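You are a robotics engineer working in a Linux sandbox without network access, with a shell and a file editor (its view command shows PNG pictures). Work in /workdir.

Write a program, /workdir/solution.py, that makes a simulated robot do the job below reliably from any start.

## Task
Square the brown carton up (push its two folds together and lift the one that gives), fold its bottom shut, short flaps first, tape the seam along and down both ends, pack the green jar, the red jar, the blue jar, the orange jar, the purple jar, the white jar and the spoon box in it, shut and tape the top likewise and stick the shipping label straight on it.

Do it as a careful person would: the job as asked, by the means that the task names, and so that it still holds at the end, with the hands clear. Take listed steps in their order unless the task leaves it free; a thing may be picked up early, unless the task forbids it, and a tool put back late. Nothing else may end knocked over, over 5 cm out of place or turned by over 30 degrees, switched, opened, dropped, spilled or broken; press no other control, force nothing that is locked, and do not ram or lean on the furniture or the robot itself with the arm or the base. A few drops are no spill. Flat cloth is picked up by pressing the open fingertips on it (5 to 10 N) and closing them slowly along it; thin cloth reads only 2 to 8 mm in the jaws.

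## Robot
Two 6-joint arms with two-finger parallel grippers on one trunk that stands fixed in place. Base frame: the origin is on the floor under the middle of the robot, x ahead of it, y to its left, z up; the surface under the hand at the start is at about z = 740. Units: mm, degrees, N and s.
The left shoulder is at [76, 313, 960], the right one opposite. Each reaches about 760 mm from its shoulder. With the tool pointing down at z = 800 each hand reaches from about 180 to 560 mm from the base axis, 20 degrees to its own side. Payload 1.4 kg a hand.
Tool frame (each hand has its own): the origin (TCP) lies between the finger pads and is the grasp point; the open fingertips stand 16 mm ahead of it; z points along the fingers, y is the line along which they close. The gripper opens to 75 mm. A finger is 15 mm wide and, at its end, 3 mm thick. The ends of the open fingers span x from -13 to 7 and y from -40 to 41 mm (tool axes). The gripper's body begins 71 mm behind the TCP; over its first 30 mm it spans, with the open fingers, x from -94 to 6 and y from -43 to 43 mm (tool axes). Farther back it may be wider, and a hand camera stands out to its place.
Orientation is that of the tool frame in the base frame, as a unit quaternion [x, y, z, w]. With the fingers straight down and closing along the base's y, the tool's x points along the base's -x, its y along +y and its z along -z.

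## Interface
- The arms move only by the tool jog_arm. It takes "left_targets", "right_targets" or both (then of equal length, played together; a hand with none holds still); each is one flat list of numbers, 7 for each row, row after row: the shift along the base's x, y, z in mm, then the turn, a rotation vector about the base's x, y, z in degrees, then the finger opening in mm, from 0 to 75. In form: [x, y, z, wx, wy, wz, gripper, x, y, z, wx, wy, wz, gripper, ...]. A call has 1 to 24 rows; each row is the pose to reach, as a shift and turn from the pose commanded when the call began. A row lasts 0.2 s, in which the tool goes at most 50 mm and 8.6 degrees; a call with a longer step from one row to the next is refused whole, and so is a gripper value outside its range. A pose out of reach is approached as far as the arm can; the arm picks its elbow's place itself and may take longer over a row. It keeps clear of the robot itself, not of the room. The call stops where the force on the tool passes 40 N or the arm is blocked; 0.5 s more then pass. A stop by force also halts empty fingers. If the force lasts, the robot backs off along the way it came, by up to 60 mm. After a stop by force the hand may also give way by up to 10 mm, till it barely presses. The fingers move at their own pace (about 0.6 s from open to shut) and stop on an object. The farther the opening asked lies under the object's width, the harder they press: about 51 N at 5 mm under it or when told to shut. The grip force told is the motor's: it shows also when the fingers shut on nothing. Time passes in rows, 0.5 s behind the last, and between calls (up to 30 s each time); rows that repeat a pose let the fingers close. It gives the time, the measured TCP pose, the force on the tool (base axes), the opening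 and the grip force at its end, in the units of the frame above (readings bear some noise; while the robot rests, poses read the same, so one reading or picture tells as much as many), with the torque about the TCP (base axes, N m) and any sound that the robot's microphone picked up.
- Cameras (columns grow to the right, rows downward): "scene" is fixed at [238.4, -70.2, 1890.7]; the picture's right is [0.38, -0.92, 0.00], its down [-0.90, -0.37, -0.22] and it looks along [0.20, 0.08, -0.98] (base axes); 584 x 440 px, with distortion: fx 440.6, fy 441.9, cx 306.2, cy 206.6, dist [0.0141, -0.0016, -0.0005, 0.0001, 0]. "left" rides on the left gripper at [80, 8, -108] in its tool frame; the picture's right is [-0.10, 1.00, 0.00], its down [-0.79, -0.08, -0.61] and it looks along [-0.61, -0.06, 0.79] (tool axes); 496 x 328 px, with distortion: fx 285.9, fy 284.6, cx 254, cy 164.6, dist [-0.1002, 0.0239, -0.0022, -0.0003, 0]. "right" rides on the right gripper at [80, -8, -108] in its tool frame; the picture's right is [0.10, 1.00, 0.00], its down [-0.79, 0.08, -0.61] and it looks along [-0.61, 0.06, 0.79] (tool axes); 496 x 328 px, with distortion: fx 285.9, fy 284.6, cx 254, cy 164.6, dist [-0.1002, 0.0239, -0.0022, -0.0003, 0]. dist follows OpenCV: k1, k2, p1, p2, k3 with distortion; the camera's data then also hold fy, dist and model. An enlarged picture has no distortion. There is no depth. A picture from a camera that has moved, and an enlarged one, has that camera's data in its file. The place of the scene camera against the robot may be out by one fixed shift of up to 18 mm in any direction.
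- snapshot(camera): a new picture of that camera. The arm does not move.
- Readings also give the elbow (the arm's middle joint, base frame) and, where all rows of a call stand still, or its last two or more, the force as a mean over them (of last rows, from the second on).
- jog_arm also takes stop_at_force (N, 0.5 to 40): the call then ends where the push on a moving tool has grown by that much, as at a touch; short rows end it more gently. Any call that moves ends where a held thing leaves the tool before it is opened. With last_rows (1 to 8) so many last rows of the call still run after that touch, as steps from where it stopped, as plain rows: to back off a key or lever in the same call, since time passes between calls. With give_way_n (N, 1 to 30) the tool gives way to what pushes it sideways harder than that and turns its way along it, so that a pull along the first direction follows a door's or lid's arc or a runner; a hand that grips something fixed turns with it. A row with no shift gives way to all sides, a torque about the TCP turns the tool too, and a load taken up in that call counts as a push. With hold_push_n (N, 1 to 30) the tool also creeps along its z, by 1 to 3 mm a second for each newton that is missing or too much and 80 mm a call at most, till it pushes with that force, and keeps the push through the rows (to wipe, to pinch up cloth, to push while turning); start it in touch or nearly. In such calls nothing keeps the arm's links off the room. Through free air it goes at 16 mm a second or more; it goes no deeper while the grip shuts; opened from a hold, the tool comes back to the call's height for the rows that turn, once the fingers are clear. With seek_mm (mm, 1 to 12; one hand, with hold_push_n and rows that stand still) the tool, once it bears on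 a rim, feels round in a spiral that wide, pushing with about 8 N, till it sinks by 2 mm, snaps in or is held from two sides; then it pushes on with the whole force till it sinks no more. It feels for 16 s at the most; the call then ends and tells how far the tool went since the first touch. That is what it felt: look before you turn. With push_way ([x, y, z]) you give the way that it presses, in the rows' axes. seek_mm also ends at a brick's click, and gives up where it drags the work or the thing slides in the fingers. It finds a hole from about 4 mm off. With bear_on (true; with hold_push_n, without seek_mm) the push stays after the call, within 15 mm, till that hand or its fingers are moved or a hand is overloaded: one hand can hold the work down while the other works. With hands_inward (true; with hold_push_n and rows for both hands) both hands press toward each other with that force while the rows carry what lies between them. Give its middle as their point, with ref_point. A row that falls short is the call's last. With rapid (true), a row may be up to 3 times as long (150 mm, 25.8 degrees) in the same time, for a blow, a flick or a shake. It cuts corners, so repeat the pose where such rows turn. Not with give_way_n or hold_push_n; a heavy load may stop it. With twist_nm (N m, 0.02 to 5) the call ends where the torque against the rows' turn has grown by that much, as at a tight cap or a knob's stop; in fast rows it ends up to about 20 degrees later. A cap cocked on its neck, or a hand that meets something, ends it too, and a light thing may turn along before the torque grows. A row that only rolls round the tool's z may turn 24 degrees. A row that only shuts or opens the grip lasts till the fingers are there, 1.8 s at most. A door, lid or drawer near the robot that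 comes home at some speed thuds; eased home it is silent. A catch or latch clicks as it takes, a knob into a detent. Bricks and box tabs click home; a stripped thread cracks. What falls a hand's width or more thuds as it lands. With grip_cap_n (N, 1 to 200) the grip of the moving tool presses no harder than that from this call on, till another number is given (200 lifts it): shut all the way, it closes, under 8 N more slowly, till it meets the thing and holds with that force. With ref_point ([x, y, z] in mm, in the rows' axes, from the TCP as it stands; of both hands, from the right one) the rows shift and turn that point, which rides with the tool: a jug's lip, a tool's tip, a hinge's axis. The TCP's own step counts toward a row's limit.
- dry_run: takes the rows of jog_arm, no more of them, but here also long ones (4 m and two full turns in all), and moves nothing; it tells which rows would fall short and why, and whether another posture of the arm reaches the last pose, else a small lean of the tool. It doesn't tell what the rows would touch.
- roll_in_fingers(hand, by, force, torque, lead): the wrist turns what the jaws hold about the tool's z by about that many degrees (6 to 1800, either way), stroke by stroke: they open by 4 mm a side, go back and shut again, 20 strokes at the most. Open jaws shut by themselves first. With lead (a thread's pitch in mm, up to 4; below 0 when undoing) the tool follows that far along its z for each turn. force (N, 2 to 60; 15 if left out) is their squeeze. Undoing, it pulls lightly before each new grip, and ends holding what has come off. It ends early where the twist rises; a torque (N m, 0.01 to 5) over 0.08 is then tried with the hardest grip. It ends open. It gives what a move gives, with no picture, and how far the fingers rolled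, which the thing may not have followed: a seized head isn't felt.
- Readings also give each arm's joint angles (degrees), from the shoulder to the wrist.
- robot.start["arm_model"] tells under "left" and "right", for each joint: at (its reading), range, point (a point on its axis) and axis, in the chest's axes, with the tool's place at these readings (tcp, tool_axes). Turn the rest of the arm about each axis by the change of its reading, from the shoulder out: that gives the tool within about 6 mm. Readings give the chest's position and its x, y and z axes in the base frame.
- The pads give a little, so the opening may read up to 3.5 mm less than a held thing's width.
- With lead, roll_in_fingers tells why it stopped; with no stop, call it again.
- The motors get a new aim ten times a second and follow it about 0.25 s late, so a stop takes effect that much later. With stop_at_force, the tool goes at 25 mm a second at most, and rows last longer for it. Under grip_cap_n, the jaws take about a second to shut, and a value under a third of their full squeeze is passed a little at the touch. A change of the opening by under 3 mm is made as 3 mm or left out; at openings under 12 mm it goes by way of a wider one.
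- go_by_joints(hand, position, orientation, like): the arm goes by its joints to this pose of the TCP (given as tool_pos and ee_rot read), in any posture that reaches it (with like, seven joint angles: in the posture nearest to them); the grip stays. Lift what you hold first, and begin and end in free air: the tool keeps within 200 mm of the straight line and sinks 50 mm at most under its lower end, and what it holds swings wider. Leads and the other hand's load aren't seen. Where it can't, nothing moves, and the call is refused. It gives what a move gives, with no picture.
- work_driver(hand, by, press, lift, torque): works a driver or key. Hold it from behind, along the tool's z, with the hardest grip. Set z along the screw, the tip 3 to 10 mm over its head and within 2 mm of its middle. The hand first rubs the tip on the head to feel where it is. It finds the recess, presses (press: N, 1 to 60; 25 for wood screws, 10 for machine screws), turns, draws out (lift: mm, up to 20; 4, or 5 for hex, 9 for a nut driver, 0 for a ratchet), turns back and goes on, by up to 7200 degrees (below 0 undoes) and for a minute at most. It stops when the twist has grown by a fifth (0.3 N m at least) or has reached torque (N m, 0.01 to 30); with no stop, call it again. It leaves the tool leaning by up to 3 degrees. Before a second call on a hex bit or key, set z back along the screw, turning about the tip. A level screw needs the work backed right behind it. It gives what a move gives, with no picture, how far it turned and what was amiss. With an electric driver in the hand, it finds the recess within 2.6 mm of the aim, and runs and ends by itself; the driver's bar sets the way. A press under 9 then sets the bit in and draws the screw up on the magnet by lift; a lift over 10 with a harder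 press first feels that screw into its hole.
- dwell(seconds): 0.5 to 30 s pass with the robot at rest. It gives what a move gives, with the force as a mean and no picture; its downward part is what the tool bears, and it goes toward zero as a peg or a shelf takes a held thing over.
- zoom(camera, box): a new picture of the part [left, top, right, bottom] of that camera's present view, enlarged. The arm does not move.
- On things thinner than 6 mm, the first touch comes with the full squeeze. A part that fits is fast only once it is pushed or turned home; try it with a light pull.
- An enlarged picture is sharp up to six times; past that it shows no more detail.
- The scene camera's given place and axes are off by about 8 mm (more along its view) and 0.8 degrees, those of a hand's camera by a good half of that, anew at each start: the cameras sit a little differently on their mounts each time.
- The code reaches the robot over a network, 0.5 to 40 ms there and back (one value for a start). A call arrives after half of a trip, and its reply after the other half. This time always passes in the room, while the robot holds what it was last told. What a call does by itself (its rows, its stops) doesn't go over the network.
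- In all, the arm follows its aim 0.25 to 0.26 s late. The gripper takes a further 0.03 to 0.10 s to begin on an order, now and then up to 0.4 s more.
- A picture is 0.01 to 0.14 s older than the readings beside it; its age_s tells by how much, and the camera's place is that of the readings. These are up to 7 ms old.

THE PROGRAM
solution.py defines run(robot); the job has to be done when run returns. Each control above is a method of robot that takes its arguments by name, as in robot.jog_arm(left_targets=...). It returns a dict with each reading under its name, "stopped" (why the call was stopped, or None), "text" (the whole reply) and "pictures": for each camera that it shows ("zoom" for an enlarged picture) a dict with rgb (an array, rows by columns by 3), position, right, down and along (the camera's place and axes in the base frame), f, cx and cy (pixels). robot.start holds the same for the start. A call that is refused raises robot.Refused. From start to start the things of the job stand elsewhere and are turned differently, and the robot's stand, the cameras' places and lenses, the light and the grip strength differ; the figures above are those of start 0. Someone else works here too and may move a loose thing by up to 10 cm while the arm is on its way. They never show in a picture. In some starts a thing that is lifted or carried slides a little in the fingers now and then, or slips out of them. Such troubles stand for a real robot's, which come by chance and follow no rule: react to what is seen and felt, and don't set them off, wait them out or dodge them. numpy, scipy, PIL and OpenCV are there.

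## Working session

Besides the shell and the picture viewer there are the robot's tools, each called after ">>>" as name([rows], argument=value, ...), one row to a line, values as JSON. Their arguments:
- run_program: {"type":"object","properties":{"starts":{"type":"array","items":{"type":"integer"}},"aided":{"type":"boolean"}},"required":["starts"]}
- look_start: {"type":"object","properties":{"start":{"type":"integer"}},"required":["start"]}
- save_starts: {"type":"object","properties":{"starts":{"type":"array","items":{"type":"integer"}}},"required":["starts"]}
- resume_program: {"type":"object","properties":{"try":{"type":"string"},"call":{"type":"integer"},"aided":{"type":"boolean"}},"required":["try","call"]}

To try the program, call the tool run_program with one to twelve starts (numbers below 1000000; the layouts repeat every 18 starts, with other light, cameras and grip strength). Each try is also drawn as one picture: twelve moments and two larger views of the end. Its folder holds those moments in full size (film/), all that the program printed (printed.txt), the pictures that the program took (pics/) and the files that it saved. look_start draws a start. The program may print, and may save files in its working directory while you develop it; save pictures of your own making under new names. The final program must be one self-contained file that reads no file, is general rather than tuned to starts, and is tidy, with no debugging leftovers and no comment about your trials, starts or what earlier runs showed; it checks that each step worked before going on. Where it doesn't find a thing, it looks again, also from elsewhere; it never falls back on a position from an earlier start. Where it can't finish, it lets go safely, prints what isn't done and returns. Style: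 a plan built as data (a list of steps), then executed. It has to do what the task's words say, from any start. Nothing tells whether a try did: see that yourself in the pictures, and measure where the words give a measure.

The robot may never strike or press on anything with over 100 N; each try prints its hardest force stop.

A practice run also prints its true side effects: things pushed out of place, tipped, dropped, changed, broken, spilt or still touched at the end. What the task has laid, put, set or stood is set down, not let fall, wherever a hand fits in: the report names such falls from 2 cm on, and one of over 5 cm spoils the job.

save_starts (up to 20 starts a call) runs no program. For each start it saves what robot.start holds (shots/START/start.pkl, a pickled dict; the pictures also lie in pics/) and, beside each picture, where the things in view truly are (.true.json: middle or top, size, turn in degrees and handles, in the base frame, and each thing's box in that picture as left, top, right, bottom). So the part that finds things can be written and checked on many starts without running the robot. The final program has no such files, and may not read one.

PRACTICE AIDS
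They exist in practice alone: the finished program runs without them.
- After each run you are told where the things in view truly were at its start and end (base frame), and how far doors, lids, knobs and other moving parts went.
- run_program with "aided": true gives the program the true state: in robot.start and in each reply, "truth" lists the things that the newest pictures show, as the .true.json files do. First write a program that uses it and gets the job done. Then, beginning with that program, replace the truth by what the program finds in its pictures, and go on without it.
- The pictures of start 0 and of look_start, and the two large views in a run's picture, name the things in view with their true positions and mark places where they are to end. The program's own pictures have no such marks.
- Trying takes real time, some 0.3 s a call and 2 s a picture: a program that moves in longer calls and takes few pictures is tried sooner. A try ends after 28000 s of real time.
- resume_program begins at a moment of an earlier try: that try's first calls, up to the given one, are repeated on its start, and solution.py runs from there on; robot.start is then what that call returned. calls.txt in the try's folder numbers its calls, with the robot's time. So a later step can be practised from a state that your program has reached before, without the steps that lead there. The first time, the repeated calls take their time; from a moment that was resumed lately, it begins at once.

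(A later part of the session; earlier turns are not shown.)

```bash
cd /workdir; cat src/g_find.py
```

```text
# ---------------------------------------------------------------------------------------------
# Finding things: their outlines are laid over the patches of their colour
# ---------------------------------------------------------------------------------------------

TINTS = {'card': (0.18, 0.25), 'slate': (-0.08, -0.11, -0.23), 'yellow': (0.14, 0.86, -0.08),
         'green': (-0.55, 0.53, -0.18), 'red': (1.0, 0.05, -0.2), 'blue': (-0.47, -0.48, -0.165),
         'orange': (0.57, 0.7, -0.135), 'purple': (0.36, -0.63, -0.15), 'sauce': (0.15, 0.38)}


def likeness(tints, colour):
    """From 1 where a tint is of this colour, or of one of these, to -1 where it is of another."""
    if isinstance(colour, tuple):
        return np.max([likeness(tints, one) for one in colour], 0)
    if colour == 'white':
        return np.clip(np.minimum(2 - norm(tints[..., :2]) / 0.07, 2 + tints[..., 2] / 0.04), -1, 1)
    wanted, least = np.float32(TINTS[colour]), 0.68 if colour == 'card' else 0.5
    tints = tints[..., :len(wanted)]
    strength = tints @ wanted / (wanted @ wanted)
    aside = norm(tints - strength[..., None] * wanted) / norm(wanted)
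    return np.clip(4 * np.min([strength - least, 2.3 - strength, 0.5 * strength + 0.1 - aside], 0), -1, 1)


class Outline:
    """Lays the outline of a thing over views.

    Its shape maps numbers to solids, and to others that hide them; `firmness` holds each number toward 0.
    """

    def __init__(self, views, colour, shape, masks, firmness=0):
        self.views, self.shape, self.firmness = views, shape, firmness
        self.likeness = [likeness(view.tints(), colour) * view.clear * (1 - grown(view.covered(map(corners, masks)), 3))
                         for view in views]

    def sums(self, numbers):
        """For each row of numbers, the sum of the likeness within the outline."""
        solids, hiding = self.shape(*np.transpose(numbers))
        hulls = [np.broadcast_to(points, (len(numbers), *points.shape[-2:])) for points in map(corners, solids + hiding)]
        totals = np.zeros(len(numbers))
        for view, image in zip(self.views, self.likeness):
            canvas = np.zeros(image.shape, 'uint8')
            for row, parts in enumerate(zip(*map(view.project, hulls))):
                for number, pixels in enumerate(parts):
                    paint(canvas, pixels, int(number < len(solids)))
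                left, top, width, height = cv2.boundingRect(canvas)
                window = np.s_[top:top + height, left:left + width]
                totals[row] += np.einsum('ij,ij', image[window], canvas[window])
                canvas[window] = 0
        return totals

    def worth(self, numbers):
        return self.sums(numbers) - np.minimum(self.firmness * numbers ** 2, 150).sum(-1)

    def fit(self, starts, steps, halvings=7):
        """The numbers of the most worth, searched from the best of the `starts` in ever finer steps."""
        numbers, steps = starts[self.worth(starts).argmax()], np.diag(steps)[np.flatnonzero(steps)]
        for scale in 0.5 ** np.arange(halvings):
            for _ in range(10):
                here, *around = self.worth(numbers + scale * np.vstack([0 * numbers, steps, -steps]))
                more, less = np.split(np.array(around), 2)
                if max(around) <= here:
                    break
                moves = np.where(more > less, 1, -1) * (np.maximum(more, less) > here)
                moves = np.array([moves, moves * (np.maximum(more, less) == max(around))])
                tries = numbers + scale * moves @ steps
                numbers = tries[self.worth(tries).argmax()]
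        return numbers

    def agreement(self, numbers):
        """The share of the outline along which the colour does end."""
        steps = []
        for view, likeness in zip(self.views, self.likeness):
            shown, hiding = (view.covered(map(corners, solids)) for solids in self.shape(*numbers))
            inside, seen = shown & ~hiding, np.float32(likeness != 0)
            (near, near_weight), (far, far_weight) = (
                [cv2.blur(image * side, (11, 11))[grown(inside, 1) > inside] for image in (likeness, seen)]
                for side in (inside, 1 - inside))
            both = np.minimum(near_weight, far_weight) > 0.3
            steps += list(near[both] / near_weight[both] - far[both] / far_weight[both])
        return (np.array(steps) > 0.45).sum() / (len(steps) + 10)


class Wireframe(Outline):
    """Also lays the rims of a thing's thin panels over the edges in the views."""

    SPAN = np.linspace(-0.88, 0.88, 8)
    RIMS = np.array([vec(SPAN, 0, 1), vec(1, 0, SPAN), vec(-1, 0, SPAN), vec(SPAN, 0, -1)])

    def __init__(self, plainness, views, *more):
        super().__init__(views, *more)
        self.plainness, self.edges = np.array(plainness)[..., None], [view.edges() for view in views]

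    def rims(self, numbers):
        """For each row of numbers and each panel: the length of its rims that is borne out, and that is in sight."""
        panels, _ = self.shape(*np.transpose(numbers))
        poses = np.stack(np.broadcast_arrays(*(panel.pose for panel in panels)), 1)
        halves, back = np.array([panel.half for panel in panels])[:, None], np.linalg.inv(poses)
        lines = at(poses[:, :, None, None], self.RIMS * halves[:, None])
        local = np.float32(lines.reshape(len(poses), 1, -1, 3) @ np.swapaxes(back[..., :3, :3], -1, -2)
                           + place(back)[:, :, None])
        borne = in_sight = 0
        for view, edges in zip(self.views, self.edges):
            eye = np.float32(at(back, place(view.pose)))[:, :, None]
            behind = -local[..., 1] * np.sign(eye[..., 1])
            crossing = local + (eye - local) * (behind / (np.abs(behind) + np.abs(eye[..., 1])))[..., None]
            hidden = ((behind > 2.5) & (np.abs(crossing) < halves)[..., ::2].all(-1)).any(1)
            support, lengths = view.trace(edges, lines)
            lengths = lengths * self.plainness * ~hidden.reshape(lengths.shape)
            borne, in_sight = borne + (support * lengths).sum((-1, -2)), in_sight + lengths.sum((-1, -2))
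        return borne, in_sight

    def sums(self, numbers):
        borne, in_sight = self.rims(numbers)
        return (borne - in_sight / 4).sum(-1) + super().sums(numbers) / 12


class Marked(Outline):
    """Also lays the outline of a part of the thing over the patches of that part's own colour."""

    def __init__(self, part, *more):
        super().__init__(*more)
        self.part = part

    def sums(self, numbers):
        return super().sums(numbers) + 2 * self.part.sums(numbers)


def moved(pose, x, y, yaw):
    """A pose shifted over the table and turned about the upright through its origin."""
    return shift(place(pose) + vec(x, y, 0)) @ rot(Z, yaw) @ shift(-place(pose)) @ pose


def around(reach, step, yaws=(0,), more=0):
    """Starts for a search: shifts up to this far, turns, and `more` numbers that begin at 0."""
    shifts = np.arange(-(reach // step), reach // step + 1) * step
    return np.pad(np.hstack(choices(x=shifts, y=shifts, yaw=yaws)), ((0, 0), (0, more)))


LID_RADIUS, LID_HEIGHT = 22, 12


def lid_maps(views, grid, step):
    """For a level grid: how round an edge runs about each point at a lid's radius, and the tint within."""
    span = np.arange(-(26 // step), 26 // step + 1) * step
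    offsets = span + 1j * span[:, None]
    ring = np.exp(-((np.abs(offsets) - LID_RADIUS) / max(1, step)) ** 2 + 2j * np.angle(offsets))
    ring, disc = ring / np.abs(ring).sum(), np.float32(np.abs(offsets) < 15)
    rounds, tints, weights = 0, 0, 1e-6
    for view in views:
        image, seen = view.sample(view.tints() * np.float32([1, 1, 4]), grid), view.sample(view.clear, grid) > 0.99
        down, right = np.gradient(image, step, axis=(0, 1))
        edges = ((right + 1j * down) ** 2).sum(-1)
        edges = seen * edges / (np.abs(edges) + 0.02 ** 2)
        weight = cv2.filter2D(np.float32(seen), -1, np.abs(ring)) ** 4 * unit(place(view.pose) - grid)[..., 2] ** 4
        rounds = rounds + weight * (cv2.filter2D(edges.real, -1, ring.real) + cv2.filter2D(edges.imag, -1, ring.imag))
        tints = tints + weight[..., None] * cv2.filter2D(image, -1, disc / disc.sum()) * vec(1, 1, 0.25)
        weights = weights + weight
    return rounds / np.maximum(weights, 0.2), tints / weights[..., None]


Found = namedtuple('Found', 'pose sure more agreement', defaults=((), 0))


def in_front(cell, name):
    """The solids that may hide a part of this thing."""
    return cell.solids('table', 'board', 'clutter', 'unknown', name)


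def outline_search(cell, name, colour, shape, yaws, angles=()):
    """A search for a thing near a pose. Its shape may take angles too, which are near the given ones."""
    def search(views, near, reach=110):
        outline = Outline(views, colour,
                          lambda x, y, yaw, *more: shape(moved(near, x, y, yaw), *map(np.add, more, angles)),
                          in_front(cell, name), np.array([0, 0, 0] + [0.15] * len(angles)))
        numbers = outline.fit(around(reach, 22, yaws, len(angles)), [12, 12, 6] + [8] * len(angles))
        agreement = outline.agreement(numbers)
        print(f'<{name} {agreement:.2f}>', end='')  #dbg
        return Found(moved(near, *numbers[:3]), agreement > 0.66, numbers[3:] + angles, agreement)
    return search


def lid_scores(cell, name, rounds, tints, grid):
    """How much each point of the grid looks like the middle of this jar's lid."""
    return np.minimum(rounds, rounds * likeness(tints, name.split()[0])) * (cell.inside_table(grid) > -30)


def lies(pose):
    return pose[2, 2] < 0.5


def may_lie(cell, name):
    return name in cell.lost or name in cell.poses and lies(cell.poses[name])


def lid_search(cell, name, views, near, reach=125):
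    """A search for a standing jar."""
    grid = plane_grid(shift(place(near) + (JAR_HEIGHT - JAR_RADIUS * (1 - near[2, 2])) * Z), reach + 30, reach + 30, 1)
    scores = lid_scores(cell, name, *lid_maps(views, grid, 1), grid) * (norm(grid - grid.mean((0, 1))) < reach + 4)
    pose = shift(grid.reshape(-1, 3)[scores.argmax()] - JAR_HEIGHT * Z)
    return Found(pose, scores.max() > 0.62, agreement=scores.max())


def fallen_search(cell, name, views, near, reach=125):
    """A search for a jar that has slipped out of a hand, and may lie on its side."""
    def jar(x, y, yaw, tilt):
        middle = vec(x, y, JAR_HEIGHT / 2 + (JAR_RADIUS - JAR_HEIGHT / 2) * sin(tilt))
        return on_table(*place(near)[:2]) @ shift(middle) @ rot(Z, yaw) @ rot(Y, tilt) @ shift(0, 0, -JAR_HEIGHT / 2)

    def above(low, *numbers):
        return [drum(jar(*numbers) @ shift(0, 0, low), JAR_RADIUS - 1, JAR_HEIGHT - low)], []

    standing, colour, masks = lid_search(cell, name, views, near, reach), name.split()[0], in_front(cell, name)
    if standing.sure:
        return standing
    whole = Outline(views, ('sauce', colour), partial(above, 0), masks)
    marked = Marked(Outline(views, colour, partial(above, JAR_HEIGHT - LID_HEIGHT), masks),
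                    views, ('sauce', colour), partial(above, 0), masks)
    middle = whole.fit(around(reach, 22, more=1), [12, 12, 0, 0], 2)
    upright, lying = (marked.fit(middle + around(8, 8, yaws, 1) + (0, 0, 0, tilt), [6, 6, tilt / 9, 0], 4)
                      for tilt, yaws in ((0, [0]), (90, range(0, 360, 30))))
    area = 1 + sum(view.covered(map(corners, above(0, *lying)[0])).sum() for view in views)
    if_upright, if_lying = marked.sums(np.array([upright, lying])) / area
    print(f'<fallen {if_upright:.2f} {if_lying:.2f}>', end='')  #dbg
    if if_lying > 1.1 * if_upright and if_lying > standing.agreement:
        return Found(jar(*lying), if_lying > 0.52, agreement=if_lying)
    return standing if standing.agreement > if_upright else Found(jar(*upright), False, agreement=if_upright)


def item_search(cell, name):
    if name == SPOON_BOX:
        return outline_search(cell, name, 'yellow', lambda pose: (item_solids(name, pose), []), range(-90, 90, 30))
    return partial(fallen_search if may_lie(cell, name) else lid_search, cell, name)


def locate(cell, name, search, guess, hands, distance):
    """Looks for a thing where it should be, again from other sides, where something like it shows, and round about."""
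    guesses = [moved(guess, x, y, 0) for x, y in ((0, 0), (0, 0), (130, 0), (0, -130), (-130, 0), (0, 130))]
    earlier, hints = [], []
    for _ in range(10):
        near, views = guesses.pop(0), []
        for hand in hands:
            views.append(look(cell, hand, at(near @ inv(guess), cell.points(name)), distance, name, unlike=views + earlier))
            if hands.count(hand) == 1 or len(views) == len(hands):
                cell.go_home(hand)
        found, earlier, cell.views = search(views, near), views, views
        if found.sure and norm(place(found.pose - near)) < distance / 5:
            return found
        if found.sure or found.agreement > 0.25 and sum(norm(place(found.pose - hint)) < 20 for hint in hints) < 2:
            hints.append(found.pose)
            guesses.insert(0, found.pose)
        guesses = guesses or [guess]
    raise Trouble(f'the {name} is not to be seen')


def sleeve_search(cell, angle):
    return outline_search(cell, 'carton', 'card', lambda base, opened: (sleeve_solids(base, opened if angle > 10 else angle), []),
                          (-24, -12, 0, 12, 24), [angle])


def find_sleeve(cell):
    """Finds the lying sleeve, and how far it stands open."""
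    def search(views, near):
        if cell.opened > FLAT_ANGLE:
            found = box_search(cell.supposed(box=near @ LYING))(views, near @ LYING)
            if found.sure and abs(found.more[0]) < 9:
                return Found(found.pose @ inv(LYING), True, [90])
        return max((sleeve_search(cell, angle)(views, near) for angle in angles), key=lambda found: found.agreement)

    angles = (FLAT_ANGLE, 35, 60, 90) if cell.opened > FLAT_ANGLE else (FLAT_ANGLE,)
    cell.scene = overview(cell)
    found = locate(cell, 'carton', search, cell.sleeve, HANDS, 400)
    cell.set_sleeve(found.pose, found.more[0])
    follow_goods(cell)


def box_search(cell):
    """A search for the box near a pose, by its colour and its edges. It may be a little out of square."""
    def shape(near, x, y, yaw, skew, *bends):
        box = moved(near, x, y, yaw) @ (np.eye(4) + sin(skew)[..., None, None] * np.outer((1, 0, 0, 0), (0, 1, 0, 0)))
        inside = Solid(box @ rot(X, 90), vec(LONG, SHORT_WALL, SHORT) / 2)
        return [*box_solids(box, [*map(np.add, bends, cell.upper)], cell.lower), inside], []

    def search(views, near, reach=110):
        parts = views, 'card', partial(shape, near), in_front(cell, 'carton')
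        frame = Wireframe(plainness, *parts, vec(0, 0, 0, 1, *[0.04] * 4))
        numbers = Outline(*parts).fit(around(reach, 22, (-24, -12, 0, 12, 24), 5), [12, 12, 6, 0, 0, 0, 0, 0], 2)
        numbers = frame.fit(numbers + around(8, 4, (-2, 0, 2), 5), [3, 3, 2, 2, 0, 0, 0, 0], 2)
        for _ in range(2):
            for side in range(4 * free):
                tries = np.tile(numbers, (38, 1))
                tries[1:, 4 + side] = np.arange(-80, 101, 5) - cell.upper[side]
                numbers = frame.fit(tries, [0], 0)
            numbers = frame.fit(numbers[None], [4, 4, 2, 2] + [4 * free] * 4, 4)
        borne, in_sight = frame.rims(numbers[None])
        support = borne.sum() / (in_sight.sum() + 200)
        print(f'<box {support:.2f} skew {numbers[3]:.0f}>', end='')  #dbg
        return Found(moved(near, *numbers[:3]), support > 0.38, numbers[3:] + (0, *cell.upper), frame.worth(numbers[None])[0])

    free, loose_flap, shut_flap = cell.upper != SHUT, (1, 1, 1, 0.5), (0, 0.5, 0.5, 0.5)
    plainness = ([loose_flap if free else shut_flap] * 4 + [(0, 0.5, 0.5, 0)] * 4
                 + [loose_flap if cell.lower != SHUT else shut_flap] * 4 + [(0, 0, 0, 0)])
    return search


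def find_box(cell):
    """Finds the box and the angles of its upper flaps.

    It is also looked for in the states `or_else`, in case it did not follow the hands.
    """
    def search(views, near):
        finds = [(box_search(state)(views, shift(place(near - state.box) * (X + Y)) @ state.box), state)
                 for state in (cell, *cell.or_else)]
        found, state = max(finds, key=lambda find: find[0].agreement * (1.11 if find[1] is cell else 1))
        return found._replace(more=(found.more[1:], state))

    cell.scene = overview(cell)
    found = locate(cell, 'carton', search, cell.box, HANDS, 400)
    seen, state = found.more
    print('seen', I(seen), end='')  #dbg
    cell.lower, cell.bottom_up, cell.or_else = state.lower, state.bottom_up, []
    cell.set_box(found.pose, np.where(np.abs(seen - state.upper) > 7, seen, state.upper))
    follow_goods(cell)


def gun_search(cell):
    def red_parts(gun):
        return [block(gun, (-58, -9.5, -13), (70, 9.5, 13)), drum(gun @ shift(128.7, 27.5, 24.5), 36, 1)], []
    return outline_search(cell, GUN, 'red', red_parts, range(-30, 31, 15))


def find_gun(cell):
    cell.set_thing(GUN, locate(cell, GUN, gun_search(cell), cell.poses[GUN], ['right'] * 2, 320).pose)
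    if GUN not in cell.handled:
        cell.gun_home = cell.poses[GUN]


def label_search(cell):
    def feeder_round_label(label):
        return [block(label, (-24, -57, -LABEL_LEVEL), (84, 57, -1))], [label_solid(label)]
    return outline_search(cell, FEEDER, 'slate', feeder_round_label, range(-30, 31, 15))


def find_label(cell):
    cell.set_thing(FEEDER, locate(cell, FEEDER, label_search(cell), cell.poses[FEEDER], ['right'] * 2, 250).pose)


def find_item(cell, name):
    hands = ['left'] * (1 + may_lie(cell, name))
    cell.set_thing(name, locate(cell, name, item_search(cell, name), cell.poses[name], hands, 260).pose)


def loose(cell):
    """The goods that stand on the table, the nearest to the work first."""
    return sorted(set(ITEMS) & set(cell.things), key=lambda name: norm(place(cell.poses[name]) - WORK))


def follow_goods(cell):
    """Follows up those goods that the last view from above shows at a new place."""
    for name in loose(cell):
        found = item_search(cell, name)([cell.scene], cell.poses[name])
        if found.sure and norm(place(found.pose - cell.poses[name])) > 18:
            print('watch', name, I(place(found.pose - cell.poses[name])))  #dbg
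            cell.set_thing(name, found.pose)
            find_item(cell, name)


def colour_share(cell, colour, frame, half_x, half_y):
    """The largest share of a level patch that one of the last views shows in this colour."""
    grid = plane_grid(frame, half_x, half_y, 3)
    return max((view.sample(likeness(view.tints(), colour) * view.clear, grid) > 0.3).mean()
               for view in (cell.scene, *cell.views))


def expect_unmoved(cell):
    """The last look before touching the carton: no card may show where there was none before."""
    before, now = cell.scene, overview(cell)
    was_card = ndimage.binary_fill_holes(grown(np.uint8(likeness(before.tints(), 'card') > -0.3), 2))
    now.hide(map(corners, in_front(cell, 'carton')), 4)
    near = grown(now.covered([cell.points('carton')]), 45) * now.clear * before.clear
    strayed = ndimage.binary_opening((likeness(now.tints(), 'card') * near > 0.3) & ~was_card)
    print('strayed', strayed.sum(), end=' ')  #dbg
    expect(strayed.sum() < 60, 'the carton has been moved')
```

```bash
cd /workdir; cat src/o_pack.py src/l_handle.py src/d_carton.py
```

```text
# ---------------------------------------------------------------------------------------------
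# Packing. An item's frame lies in the middle of its foot.
# ---------------------------------------------------------------------------------------------

SPOON_BOX = 'spoon box'
ITEMS = ('green jar', 'red jar', 'blue jar', 'orange jar', 'purple jar', 'white jar', SPOON_BOX)
JAR_RADIUS, JAR_HEIGHT, SPOON_SIZE = 24, 56, vec(115, 34, 32)
FLOOR = -SHORT_WALL / 2
SPOON_BOX_GRIP = 25
# Where each item is lowered into the box and where it is pushed toward, x toward the left hand.
PATTERN = (((60, 10), (88, 27)), ((45, -20), (88, -27)), ((5, 15), (42, 27)), ((-5, -20), (42, -27)),
           ((-38, 15), (-7, 27)), ((-52, -20), (-7, -27)), ((-80, 0), (-67, 0)))


def item_solids(name, pose):
    if name == SPOON_BOX:
        return [block(pose, SPOON_SIZE * vec(-0.5, -0.5, 0), SPOON_SIZE * vec(0.5, 0.5, 1))]
    return [drum(pose, JAR_RADIUS, JAR_HEIGHT)]


def item_balls(name):
    if name == SPOON_BOX:
        return vec(np.linspace(-42, 42, 5), 0, 17, 17)
    return vec(0, 0, vec(24, 36), 24)


def item_width(name):
    return SPOON_SIZE[1] if name == SPOON_BOX else 2 * JAR_RADIUS


def item_height(name):
    return SPOON_SIZE[2] if name == SPOON_BOX else JAR_HEIGHT


Hold = namedtuple('Hold', 'lean offset depth')


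def item_grasp(name, hold, tilt=0):
    """The tool's pose on an item: leaning, off its middle, the pads this deep under its top."""
    return (shift(-hold.offset, 0, item_height(name) - hold.depth) @ rot(X, tilt) @ rot(Y, -hold.lean) @ DOWN
            @ shift(0, 0, 8 - TIP))


def packing_holds(name):
    if name == SPOON_BOX:
        return [Hold(lean, offset, 5) for lean in (-8, 0, 8, 16) for offset in (20, 32, 44)]
    return [Hold(lean, 0, 10) for lean in (-16, -8, 0, 8, 16, 24)]


def moving_holds(name, pose):
    if name == SPOON_BOX:
        return [Hold(lean, offset, 13) for lean in (0, 15, -15, 30, 45) for offset in (0, -35, 35)]
    if lies(pose):
        return [Hold(lean, 0, 12) for lean in (52, 58, 63, -45, 90, -90)]
    return [Hold(lean, 0, 18 - lean / 6) for lean in (0, 15, -15, 30, 42, 52, 58, 63)]


def item_spins(name):
    return range(0, 360, 180 if name == SPOON_BOX else 15)


def item_in_sight(cell, hand, name, pose, tools):
    """Whether the hand's camera has a free line to an item's top from these poses of the tool."""
    return sight_room(cell, hand, place(tools @ cell.arms[hand].mount), at(pose, item_height(name) * Z), name) > 15


def table_options(cell, hand, name, pose, hold, taking=True):
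    """Ways down to an item's place on the table, and back up. The jaws straighten a skew spoon box."""
    slack = (0, -12, 12, -25, 25) if name == SPOON_BOX and taking else (0,)
    c = choices(spin=item_spins(name), opening=(75, item_width(name) + 14), slant=(0, 0.6), skew=slack,
                tilt=slack if hold.depth > 10 else (0,))
    away = unit((place(pose) - WORK) * (X + Y))
    lifts = shift(vec(85, 45, 15, 0)[:, None] * (Z + c.slant[..., None] * away))
    offset = shift(-hold.offset, 0, 0)
    poses = lifts @ pose @ rot(Z, c.spin) @ offset @ rot(Z, c.skew) @ inv(offset) @ item_grasp(name, hold, c.tilt)
    own = gap(carried(lifts[:, :2] @ pose, item_balls(name)), cell.solids('table', name)).min(-1)
    hidden = ~item_in_sight(cell, hand, name, pose, poses[:, 0])
    cost = (75 - c.opening) / 60 * (1 + np.abs(c.skew)) + (np.abs(c.skew) + np.abs(c.tilt)) / 40 + c.slant / 4
    return cell.options(hand, poses, c.opening, np.where(own > 0, cost.ravel() + hidden / 8, np.inf), without=[name])


def reach_merit(cell, name):
    """The merit of getting hold of an item once those before it are packed; the right hand would have to hand it on."""
    then, record = cell.supposed(ITEMS[:ITEMS.index(name)]), -np.inf
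    for hand, hold in itertools.product(HANDS, moving_holds(name, cell.poses[name])):
        if record < FAIR:
            for option in table_options(then, hand, name, cell.poses[name], hold)[:1]:
                record = max(record, min(option.merit, FAIR) - (hand == 'right'))
    return record + 1


def floor(box):
    """The frame in the middle of the box's floor, x toward the left hand."""
    return box @ rot(Z, 90 * sides_by_hand(box, SHORT_FLAPS)['left']) @ shift(0, 0, FLOOR)


def planned_seat(name):
    """Where an item should come to stand on the box's floor, which is a little short of where it is pushed toward."""
    x, y = PATTERN[ITEMS.index(name)][1]
    return shift(x - 3.5, y, 0) @ rot(Z, 90)


def packed_pose(cell, name):
    return floor(cell.box) @ cell.packed.get(name, planned_seat(name))


def pack_options(cell, name, hold):
    """Ways for the left hand to lower an item into the box and slide it to its place, nudging its neighbours along."""
    c = choices(spin=item_spins(name), tilt=(0, -9, 9), back=(0, -8, 12, 25))
    (x, y), end = PATTERN[ITEMS.index(name)]
    stops = np.array([(60, 0, 175), (x, y / 2, 100), (x, y, 50), (x, y, 6), (*end, 6),
                      (*end, 2 * (name == SPOON_BOX)), (*end, 30), (end[0], 0, 90), (60, 0, 150)])
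    stops = stops + vec(-c.back * np.isin(range(9), (1, 2, 3)), 0, np.abs(c.tilt) / 3)
    poses = floor(cell.box) @ shift(stops) @ rot(Z, 90 + c.spin) @ item_grasp(name, hold, c.tilt)
    packed = ITEMS[:ITEMS.index(name)]
    inside = [solid for other in packed for solid in item_solids(other, packed_pose(cell, other))]
    nudged = [solid for other in packed for solid in item_solids(other, floor(cell.box) @ shift(3.5, 0, 0) @ planned_seat(other))]
    around = cell.solids('table', name, *packed)
    fingers = carried(poses, finger_balls(item_width(name)))
    own = carried(poses @ inv(item_grasp(name, hold)), item_balls(name))
    free = np.min([gap(carried(poses, HAND_BODY), around + inside).min(-1) + 3, gap(fingers, around).min(-1) + 5,
                   gap(fingers[:, 3], inside) + 3, gap(own[:, 2:4], around + inside).min(-1) + 1], 0)
    nudge = np.maximum(0, -np.minimum(gap(fingers[:, 5], nudged), 2 * gap(own[:, 5], nudged)))
    merits = merit(joint_room(cell.arms['left'].joints_for(poses)).min(-1), 2 * free) - nudge / 20
    merits = merits - np.ravel(np.abs(c.tilt) / 25 + np.abs(c.back) / 100)
    return [Option(merits[n], n, poses[n], 0) for n in np.argsort(-merits)[:1] if np.isfinite(merits[n])]


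def take_item(cell, hand, name, hold, option):
    """Picks an item up, after a last look at it: from the hand if nothing hides it, else from above."""
    pose, way = cell.poses[name], option.way
    cell.travel(hand, way[0], option.opening[0])
    if hold.lean < 35 and item_in_sight(cell, hand, name, pose, way[:1]):
        found = item_search(cell, name)([take_view(cell, hand)], pose, 12)
        off = place(found.pose - pose)
        print('item check', found.sure, off)  #dbg
        expect(found.sure and norm(off) < 8, f'the {name} is no longer where it was')
        way = shift(off / 2) @ way
    else:
        found = item_search(cell, name)([overview(cell)], pose)
        print('item check above', found.sure, place(found.pose - pose))  #dbg
        expect(not found.sure or norm(place(found.pose - pose)) < 18, f'the {name} has been moved')
    pick_up(cell, hand, Load(name, way, option.opening[0], item_grasp(name, hold), item_width(name), 1.2, 0 * Z,
                             item_balls(name), SPOON_BOX_GRIP if name == SPOON_BOX else FULL_GRIP))


def bare_spots(cell, name):
    """Places of the table for an item, and their costs: it is best away from the work and near the left hand."""
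    c = choices(x=range(180, 660, 25), y=range(-300, 600, 25), yaw=range(0, 180, 45 if name == SPOON_BOX else 180))
    spots = on_table(c.x, c.y, c.yaw)[:, 0]
    room = gap(carried(spots, item_balls(name)), cell.solids('table', name))
    costs = (np.abs(norm((place(spots) - BASE['left'])[:, :2]) - 340) / 120 - np.minimum(room, 60) / 25
             + np.maximum(0, 330 - norm(place(spots) - WORK)) / 70)
    usable = (room > 20) & (cell.inside_table(place(spots)) > 36)
    return spots[usable], costs[usable] / 3


def move_item(cell, name, suits):
    """Stands an item on a bare place of the table whose pose `suits`.

    A fallen jar that points the wrong way to be stood up is only laid down the right way round.
    """
    pose, takes, plans, (spots, costs) = cell.poses[name], [], [], bare_spots(cell, name)
    for hand in HANDS:
        takes += sorted(((take.merit - abs(hold.lean) / 150, hand, hold, take) for hold in moving_holds(name, pose)
                         for take in table_options(cell, hand, name, pose, hold)[:1]), reverse=True)[:3]
    expect(takes, f'the {name} is out of reach')
    if all(abs(hold.lean) == 90 for _, _, hold, _ in takes):
        spots, suits = spots @ rot(Z, 120) @ shift(-JAR_HEIGHT / 2, 0, JAR_RADIUS) @ rot(Y, 90), lies
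    for spot, _ in varied(spots, costs):
        score, plan = top((weakest(score, put.merit), (hand, hold, take, put)) for score, hand, hold, take in takes
                          for put in table_options(cell, hand, name, spot, hold, taking=False)[:1])
        if plan and suits(spot):
            plans.append((score, plan))
        if len(plans) == 3 or top(plans)[0] > GOOD:
            break
    hand, hold, take, put = best(*plans)
    print('move', name, hand, hold, take.merit.round(2), put.merit.round(2), I(place(put.way[-1])))  #dbg
    take_item(cell, hand, name, hold, take)
    cell.travel(hand, put.way[0])
    put_down(cell, hand, put.way, put.opening[0], put.way[-2::-1])
    cell.go_home(hand)
    find_item(cell, name)


def packing_ways(cell, name):
    """The ways into the box for an item, each with its hold, the best first."""
    puts = [(hold, option) for hold in packing_holds(name) for option in pack_options(cell, name, hold)]
    return sorted(puts, key=lambda put: -put[1].merit)[:6]


def plan_pick(cell, name, pose, puts):
    """The best way to take an item from this pose so that it can go in by one of the ways `puts`."""
    return top((weakest(put.merit, take.merit), (hold, take, put))
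               for hold, put in puts for take in table_options(cell, 'left', name, pose, hold)[:1])


def pack_item(cell, name):
    """Puts an item in its place in the box, first setting it nearer if need be."""
    puts = packing_ways(cell, name)
    expect(puts, f'there is no room in the carton for the {name}')
    wanted = min(FAIR, puts[0][1].merit - 0.3)
    for _ in range(1 + lies(cell.poses[name])):
        if plan_pick(cell, name, cell.poses[name], puts)[0] < wanted:
            move_item(cell, name, lambda pose: plan_pick(cell, name, pose, puts)[0] > wanted)
    hold, take, put = best(plan_pick(cell, name, cell.poses[name], puts))
    print('pack', name, hold, take.merit.round(2), put.merit.round(2))  #dbg
    take_item(cell, 'left', name, hold, take)
    cell.travel('left', put.way[0])
    expect_unmoved(cell)
    put_down(cell, 'left', put.way[:6], item_width(name) + 5, put.way[6:])
    cell.go_home('left')


def shows_packed(cell, name):
    """Whether the last views show the item's colour at its place in the box."""
    colour = 'yellow' if name == SPOON_BOX else name.split()[0]
    return colour_share(cell, colour, packed_pose(cell, name) @ shift(0, 0, item_height(name)), 18, 18) > 0.3


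def follow_packed(cell):
    """Notes where in the box the last views show the jars."""
    for name in set(cell.packed) - {SPOON_BOX}:
        found = [item_search(cell, name)([view], packed_pose(cell, name), 25) for view in cell.views]
        seats = [place(inv(floor(cell.box)) @ pose) for pose, sure, *_ in found if sure]
        if seats:
            cell.packed[name] = shift(np.mean(seats, 0))




# ---------------------------------------------------------------------------------------------
# Picking things up and setting them down
# ---------------------------------------------------------------------------------------------

def holds_on(arm):
    return -6 - arm.load.width / 8 < arm.width - arm.load.width < 6


def pick_up(cell, hand, load):
    """From the start of the load's way, goes down it, grips and comes up again."""
    arm = cell.arms[hand]
    cell.move(speed=15, hold=1, **{hand: map(Aim, load.way[1:])})
    if abs(cell.grip(hand, 0, load.grip) - load.width) > 6:
        cell.grip(hand, load.opening)
        raise Trouble(f'the hand missed the {load.name}')
    arm.load = load
    cell.handled.add(load.name)
    cell.lost.discard(load.name)
    del cell.things[load.name]
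    cell.move(speed=14, **{hand: map(Aim, load.way[::-1])})
    held_rep(cell, hand, 'lifted')  #dbg


def put_down(cell, hand, way, opening, way_out):
    """From the start of a way, goes down it till the load stands, which may hang lower than it was taken."""
    arm, load = cell.arms[hand], cell.arms[hand].load
    held_rep(cell, hand, 'carried')  #dbg
    high = (place(way - way[-1])[:, 2] > 30).sum()
    cell.move(speed=18, hold=1, **{hand: map(Aim, way[1:high])})
    cell.move(speed=5, hold=1, stop_at_force=22, **{hand: map(Aim, way[high:])})
    cell.st('down', [hand])  #dbg
    expect(holds_on(arm), f'the {load.name} slipped out of the hand')
    expect(norm(place(arm.pose - way[-1])) < 20, f'something is in the way of the {load.name}')
    arm.load = NO_LOAD
    cell.grip(hand, opening)
    cell.set_thing(load.name, way[-1] @ inv(load.grasp))
    cell.move(speed=15, grip_cap_n=FULL_GRIP, **{hand: map(Aim, way_out)})


def put_back(cell, hand):
    """Sets the load down where it was taken, or, if it has been lost, notes where to look for it."""
    arm, load = cell.arms[hand], cell.arms[hand].load
    if holds_on(arm):
        cell.travel(hand, load.way[0])
        put_down(cell, hand, load.way, load.opening, load.way[-2::-1])
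    else:
        taken, lost = (pose @ inv(load.grasp) for pose in (load.way[-1], arm.pose))
        cell.set_thing(load.name, moved(taken, *place(lost - taken)[:2], wrap(heading(lost) - heading(taken))))
        cell.lost.add(load.name)
        arm.load = NO_LOAD


# ---------------------------------------------------------------------------------------------
# The carton's shape
# ---------------------------------------------------------------------------------------------

LONG, SHORT, CARD, FLAP = 220, 150, 3.5, 75
LONG_WALL, SHORT_WALL = 91, 84
HALF_FLAT = LONG_WALL / 2 + FLAP
FLAT_HEIGHT, FLAT_ANGLE, OVERFOLD = 12.5, 2, 134
CREASE_TORQUE = 1.55
SHORT_FLAPS, LONG_FLAPS = (0, 2), (1, 3)
UPRIGHT, SHUT = (0, 0, 0, 0), (90, 90, 90, 90)
LYING = shift(0, 0, SHORT / 2 + CARD) @ rot(Z, 90) @ rot(X, 90)


def right_fold(angle):
    """The rising fold of a sleeve that lies on a long wall, whose middle is the origin."""
    return vec(0, -LONG / 2 - SHORT * cos(angle), CARD + SHORT * sin(angle))


def sleeve_solids(base, angle):
    """The four sides, flaps included, of a lying sleeve that is opened by this angle."""
    low, top = base @ shift(0, -LONG / 2, CARD), base @ shift(right_fold(angle))
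    across = shift(0, LONG, 0)
    return [block(low, (-HALF_FLAT, 0, -CARD), (HALF_FLAT, LONG, 0)),
            block(top, (-HALF_FLAT, 0, 0), (HALF_FLAT, LONG, CARD)),
            block(low @ rot(X, -angle), (-HALF_FLAT, -SHORT, -CARD), (HALF_FLAT, 0, 0)),
            block(low @ across @ rot(X, -angle), (-HALF_FLAT, -SHORT, 0), (HALF_FLAT, 0, CARD))]


def hinge(box, side):
    """The frame of an upper flap's crease: x along it, y inward, z along the unfolded flap.

    A box's frame lies in its middle, x along the seam, z up; side 0 is the one at +x.
    """
    out, up = (SHORT, LONG_WALL) if side in LONG_FLAPS else (LONG, SHORT_WALL)
    return box @ rot(Z, 90 * side) @ shift(out / 2, 0, up / 2) @ rot(Z, 90)


def flap_solid(box, side, angle):
    half = (LONG if side in LONG_FLAPS else SHORT) / 2 - CARD
    return block(hinge(box, side) @ rot(X, -np.asarray(angle)), (-half, -CARD, 0), (half, 0, FLAP))


def wall_solid(box, side):
    half, height = (LONG / 2, LONG_WALL) if side in LONG_FLAPS else (SHORT / 2, SHORT_WALL)
    return block(hinge(box, side), (-half, -CARD, -height), (half, 0, 0))


def box_solids(box, upper=UPRIGHT, lower=UPRIGHT):
    return ([flap_solid(box, side, upper[side]) for side in range(4)]
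            + [wall_solid(box, side) for side in range(4)]
            + [flap_solid(box @ rot(X, 180), side, lower[side]) for side in range(4)])


def extent(flaps):
    """How far one end of the box, with its flaps at these angles, reaches from the middle."""
    return LONG_WALL / 2 + max(CARD, FLAP * cos(flaps[1]), FLAP * cos(flaps[3]))


def box_outline(above, below):
    """Points, as balls, all over a box that reaches this far above and below its middle."""
    grid = choices(x=np.linspace(-1, 1, 7), y=np.linspace(-1, 1, 5), z=np.linspace(-1, 1, 7))
    points = np.hstack(grid)
    x, y, z = points[(np.abs(points) == 1).any(-1)].T
    return vec(x * (LONG / 2 + CARD), y * (SHORT / 2 + CARD), (above - below + z * (above + below)) / 2, 0)
```

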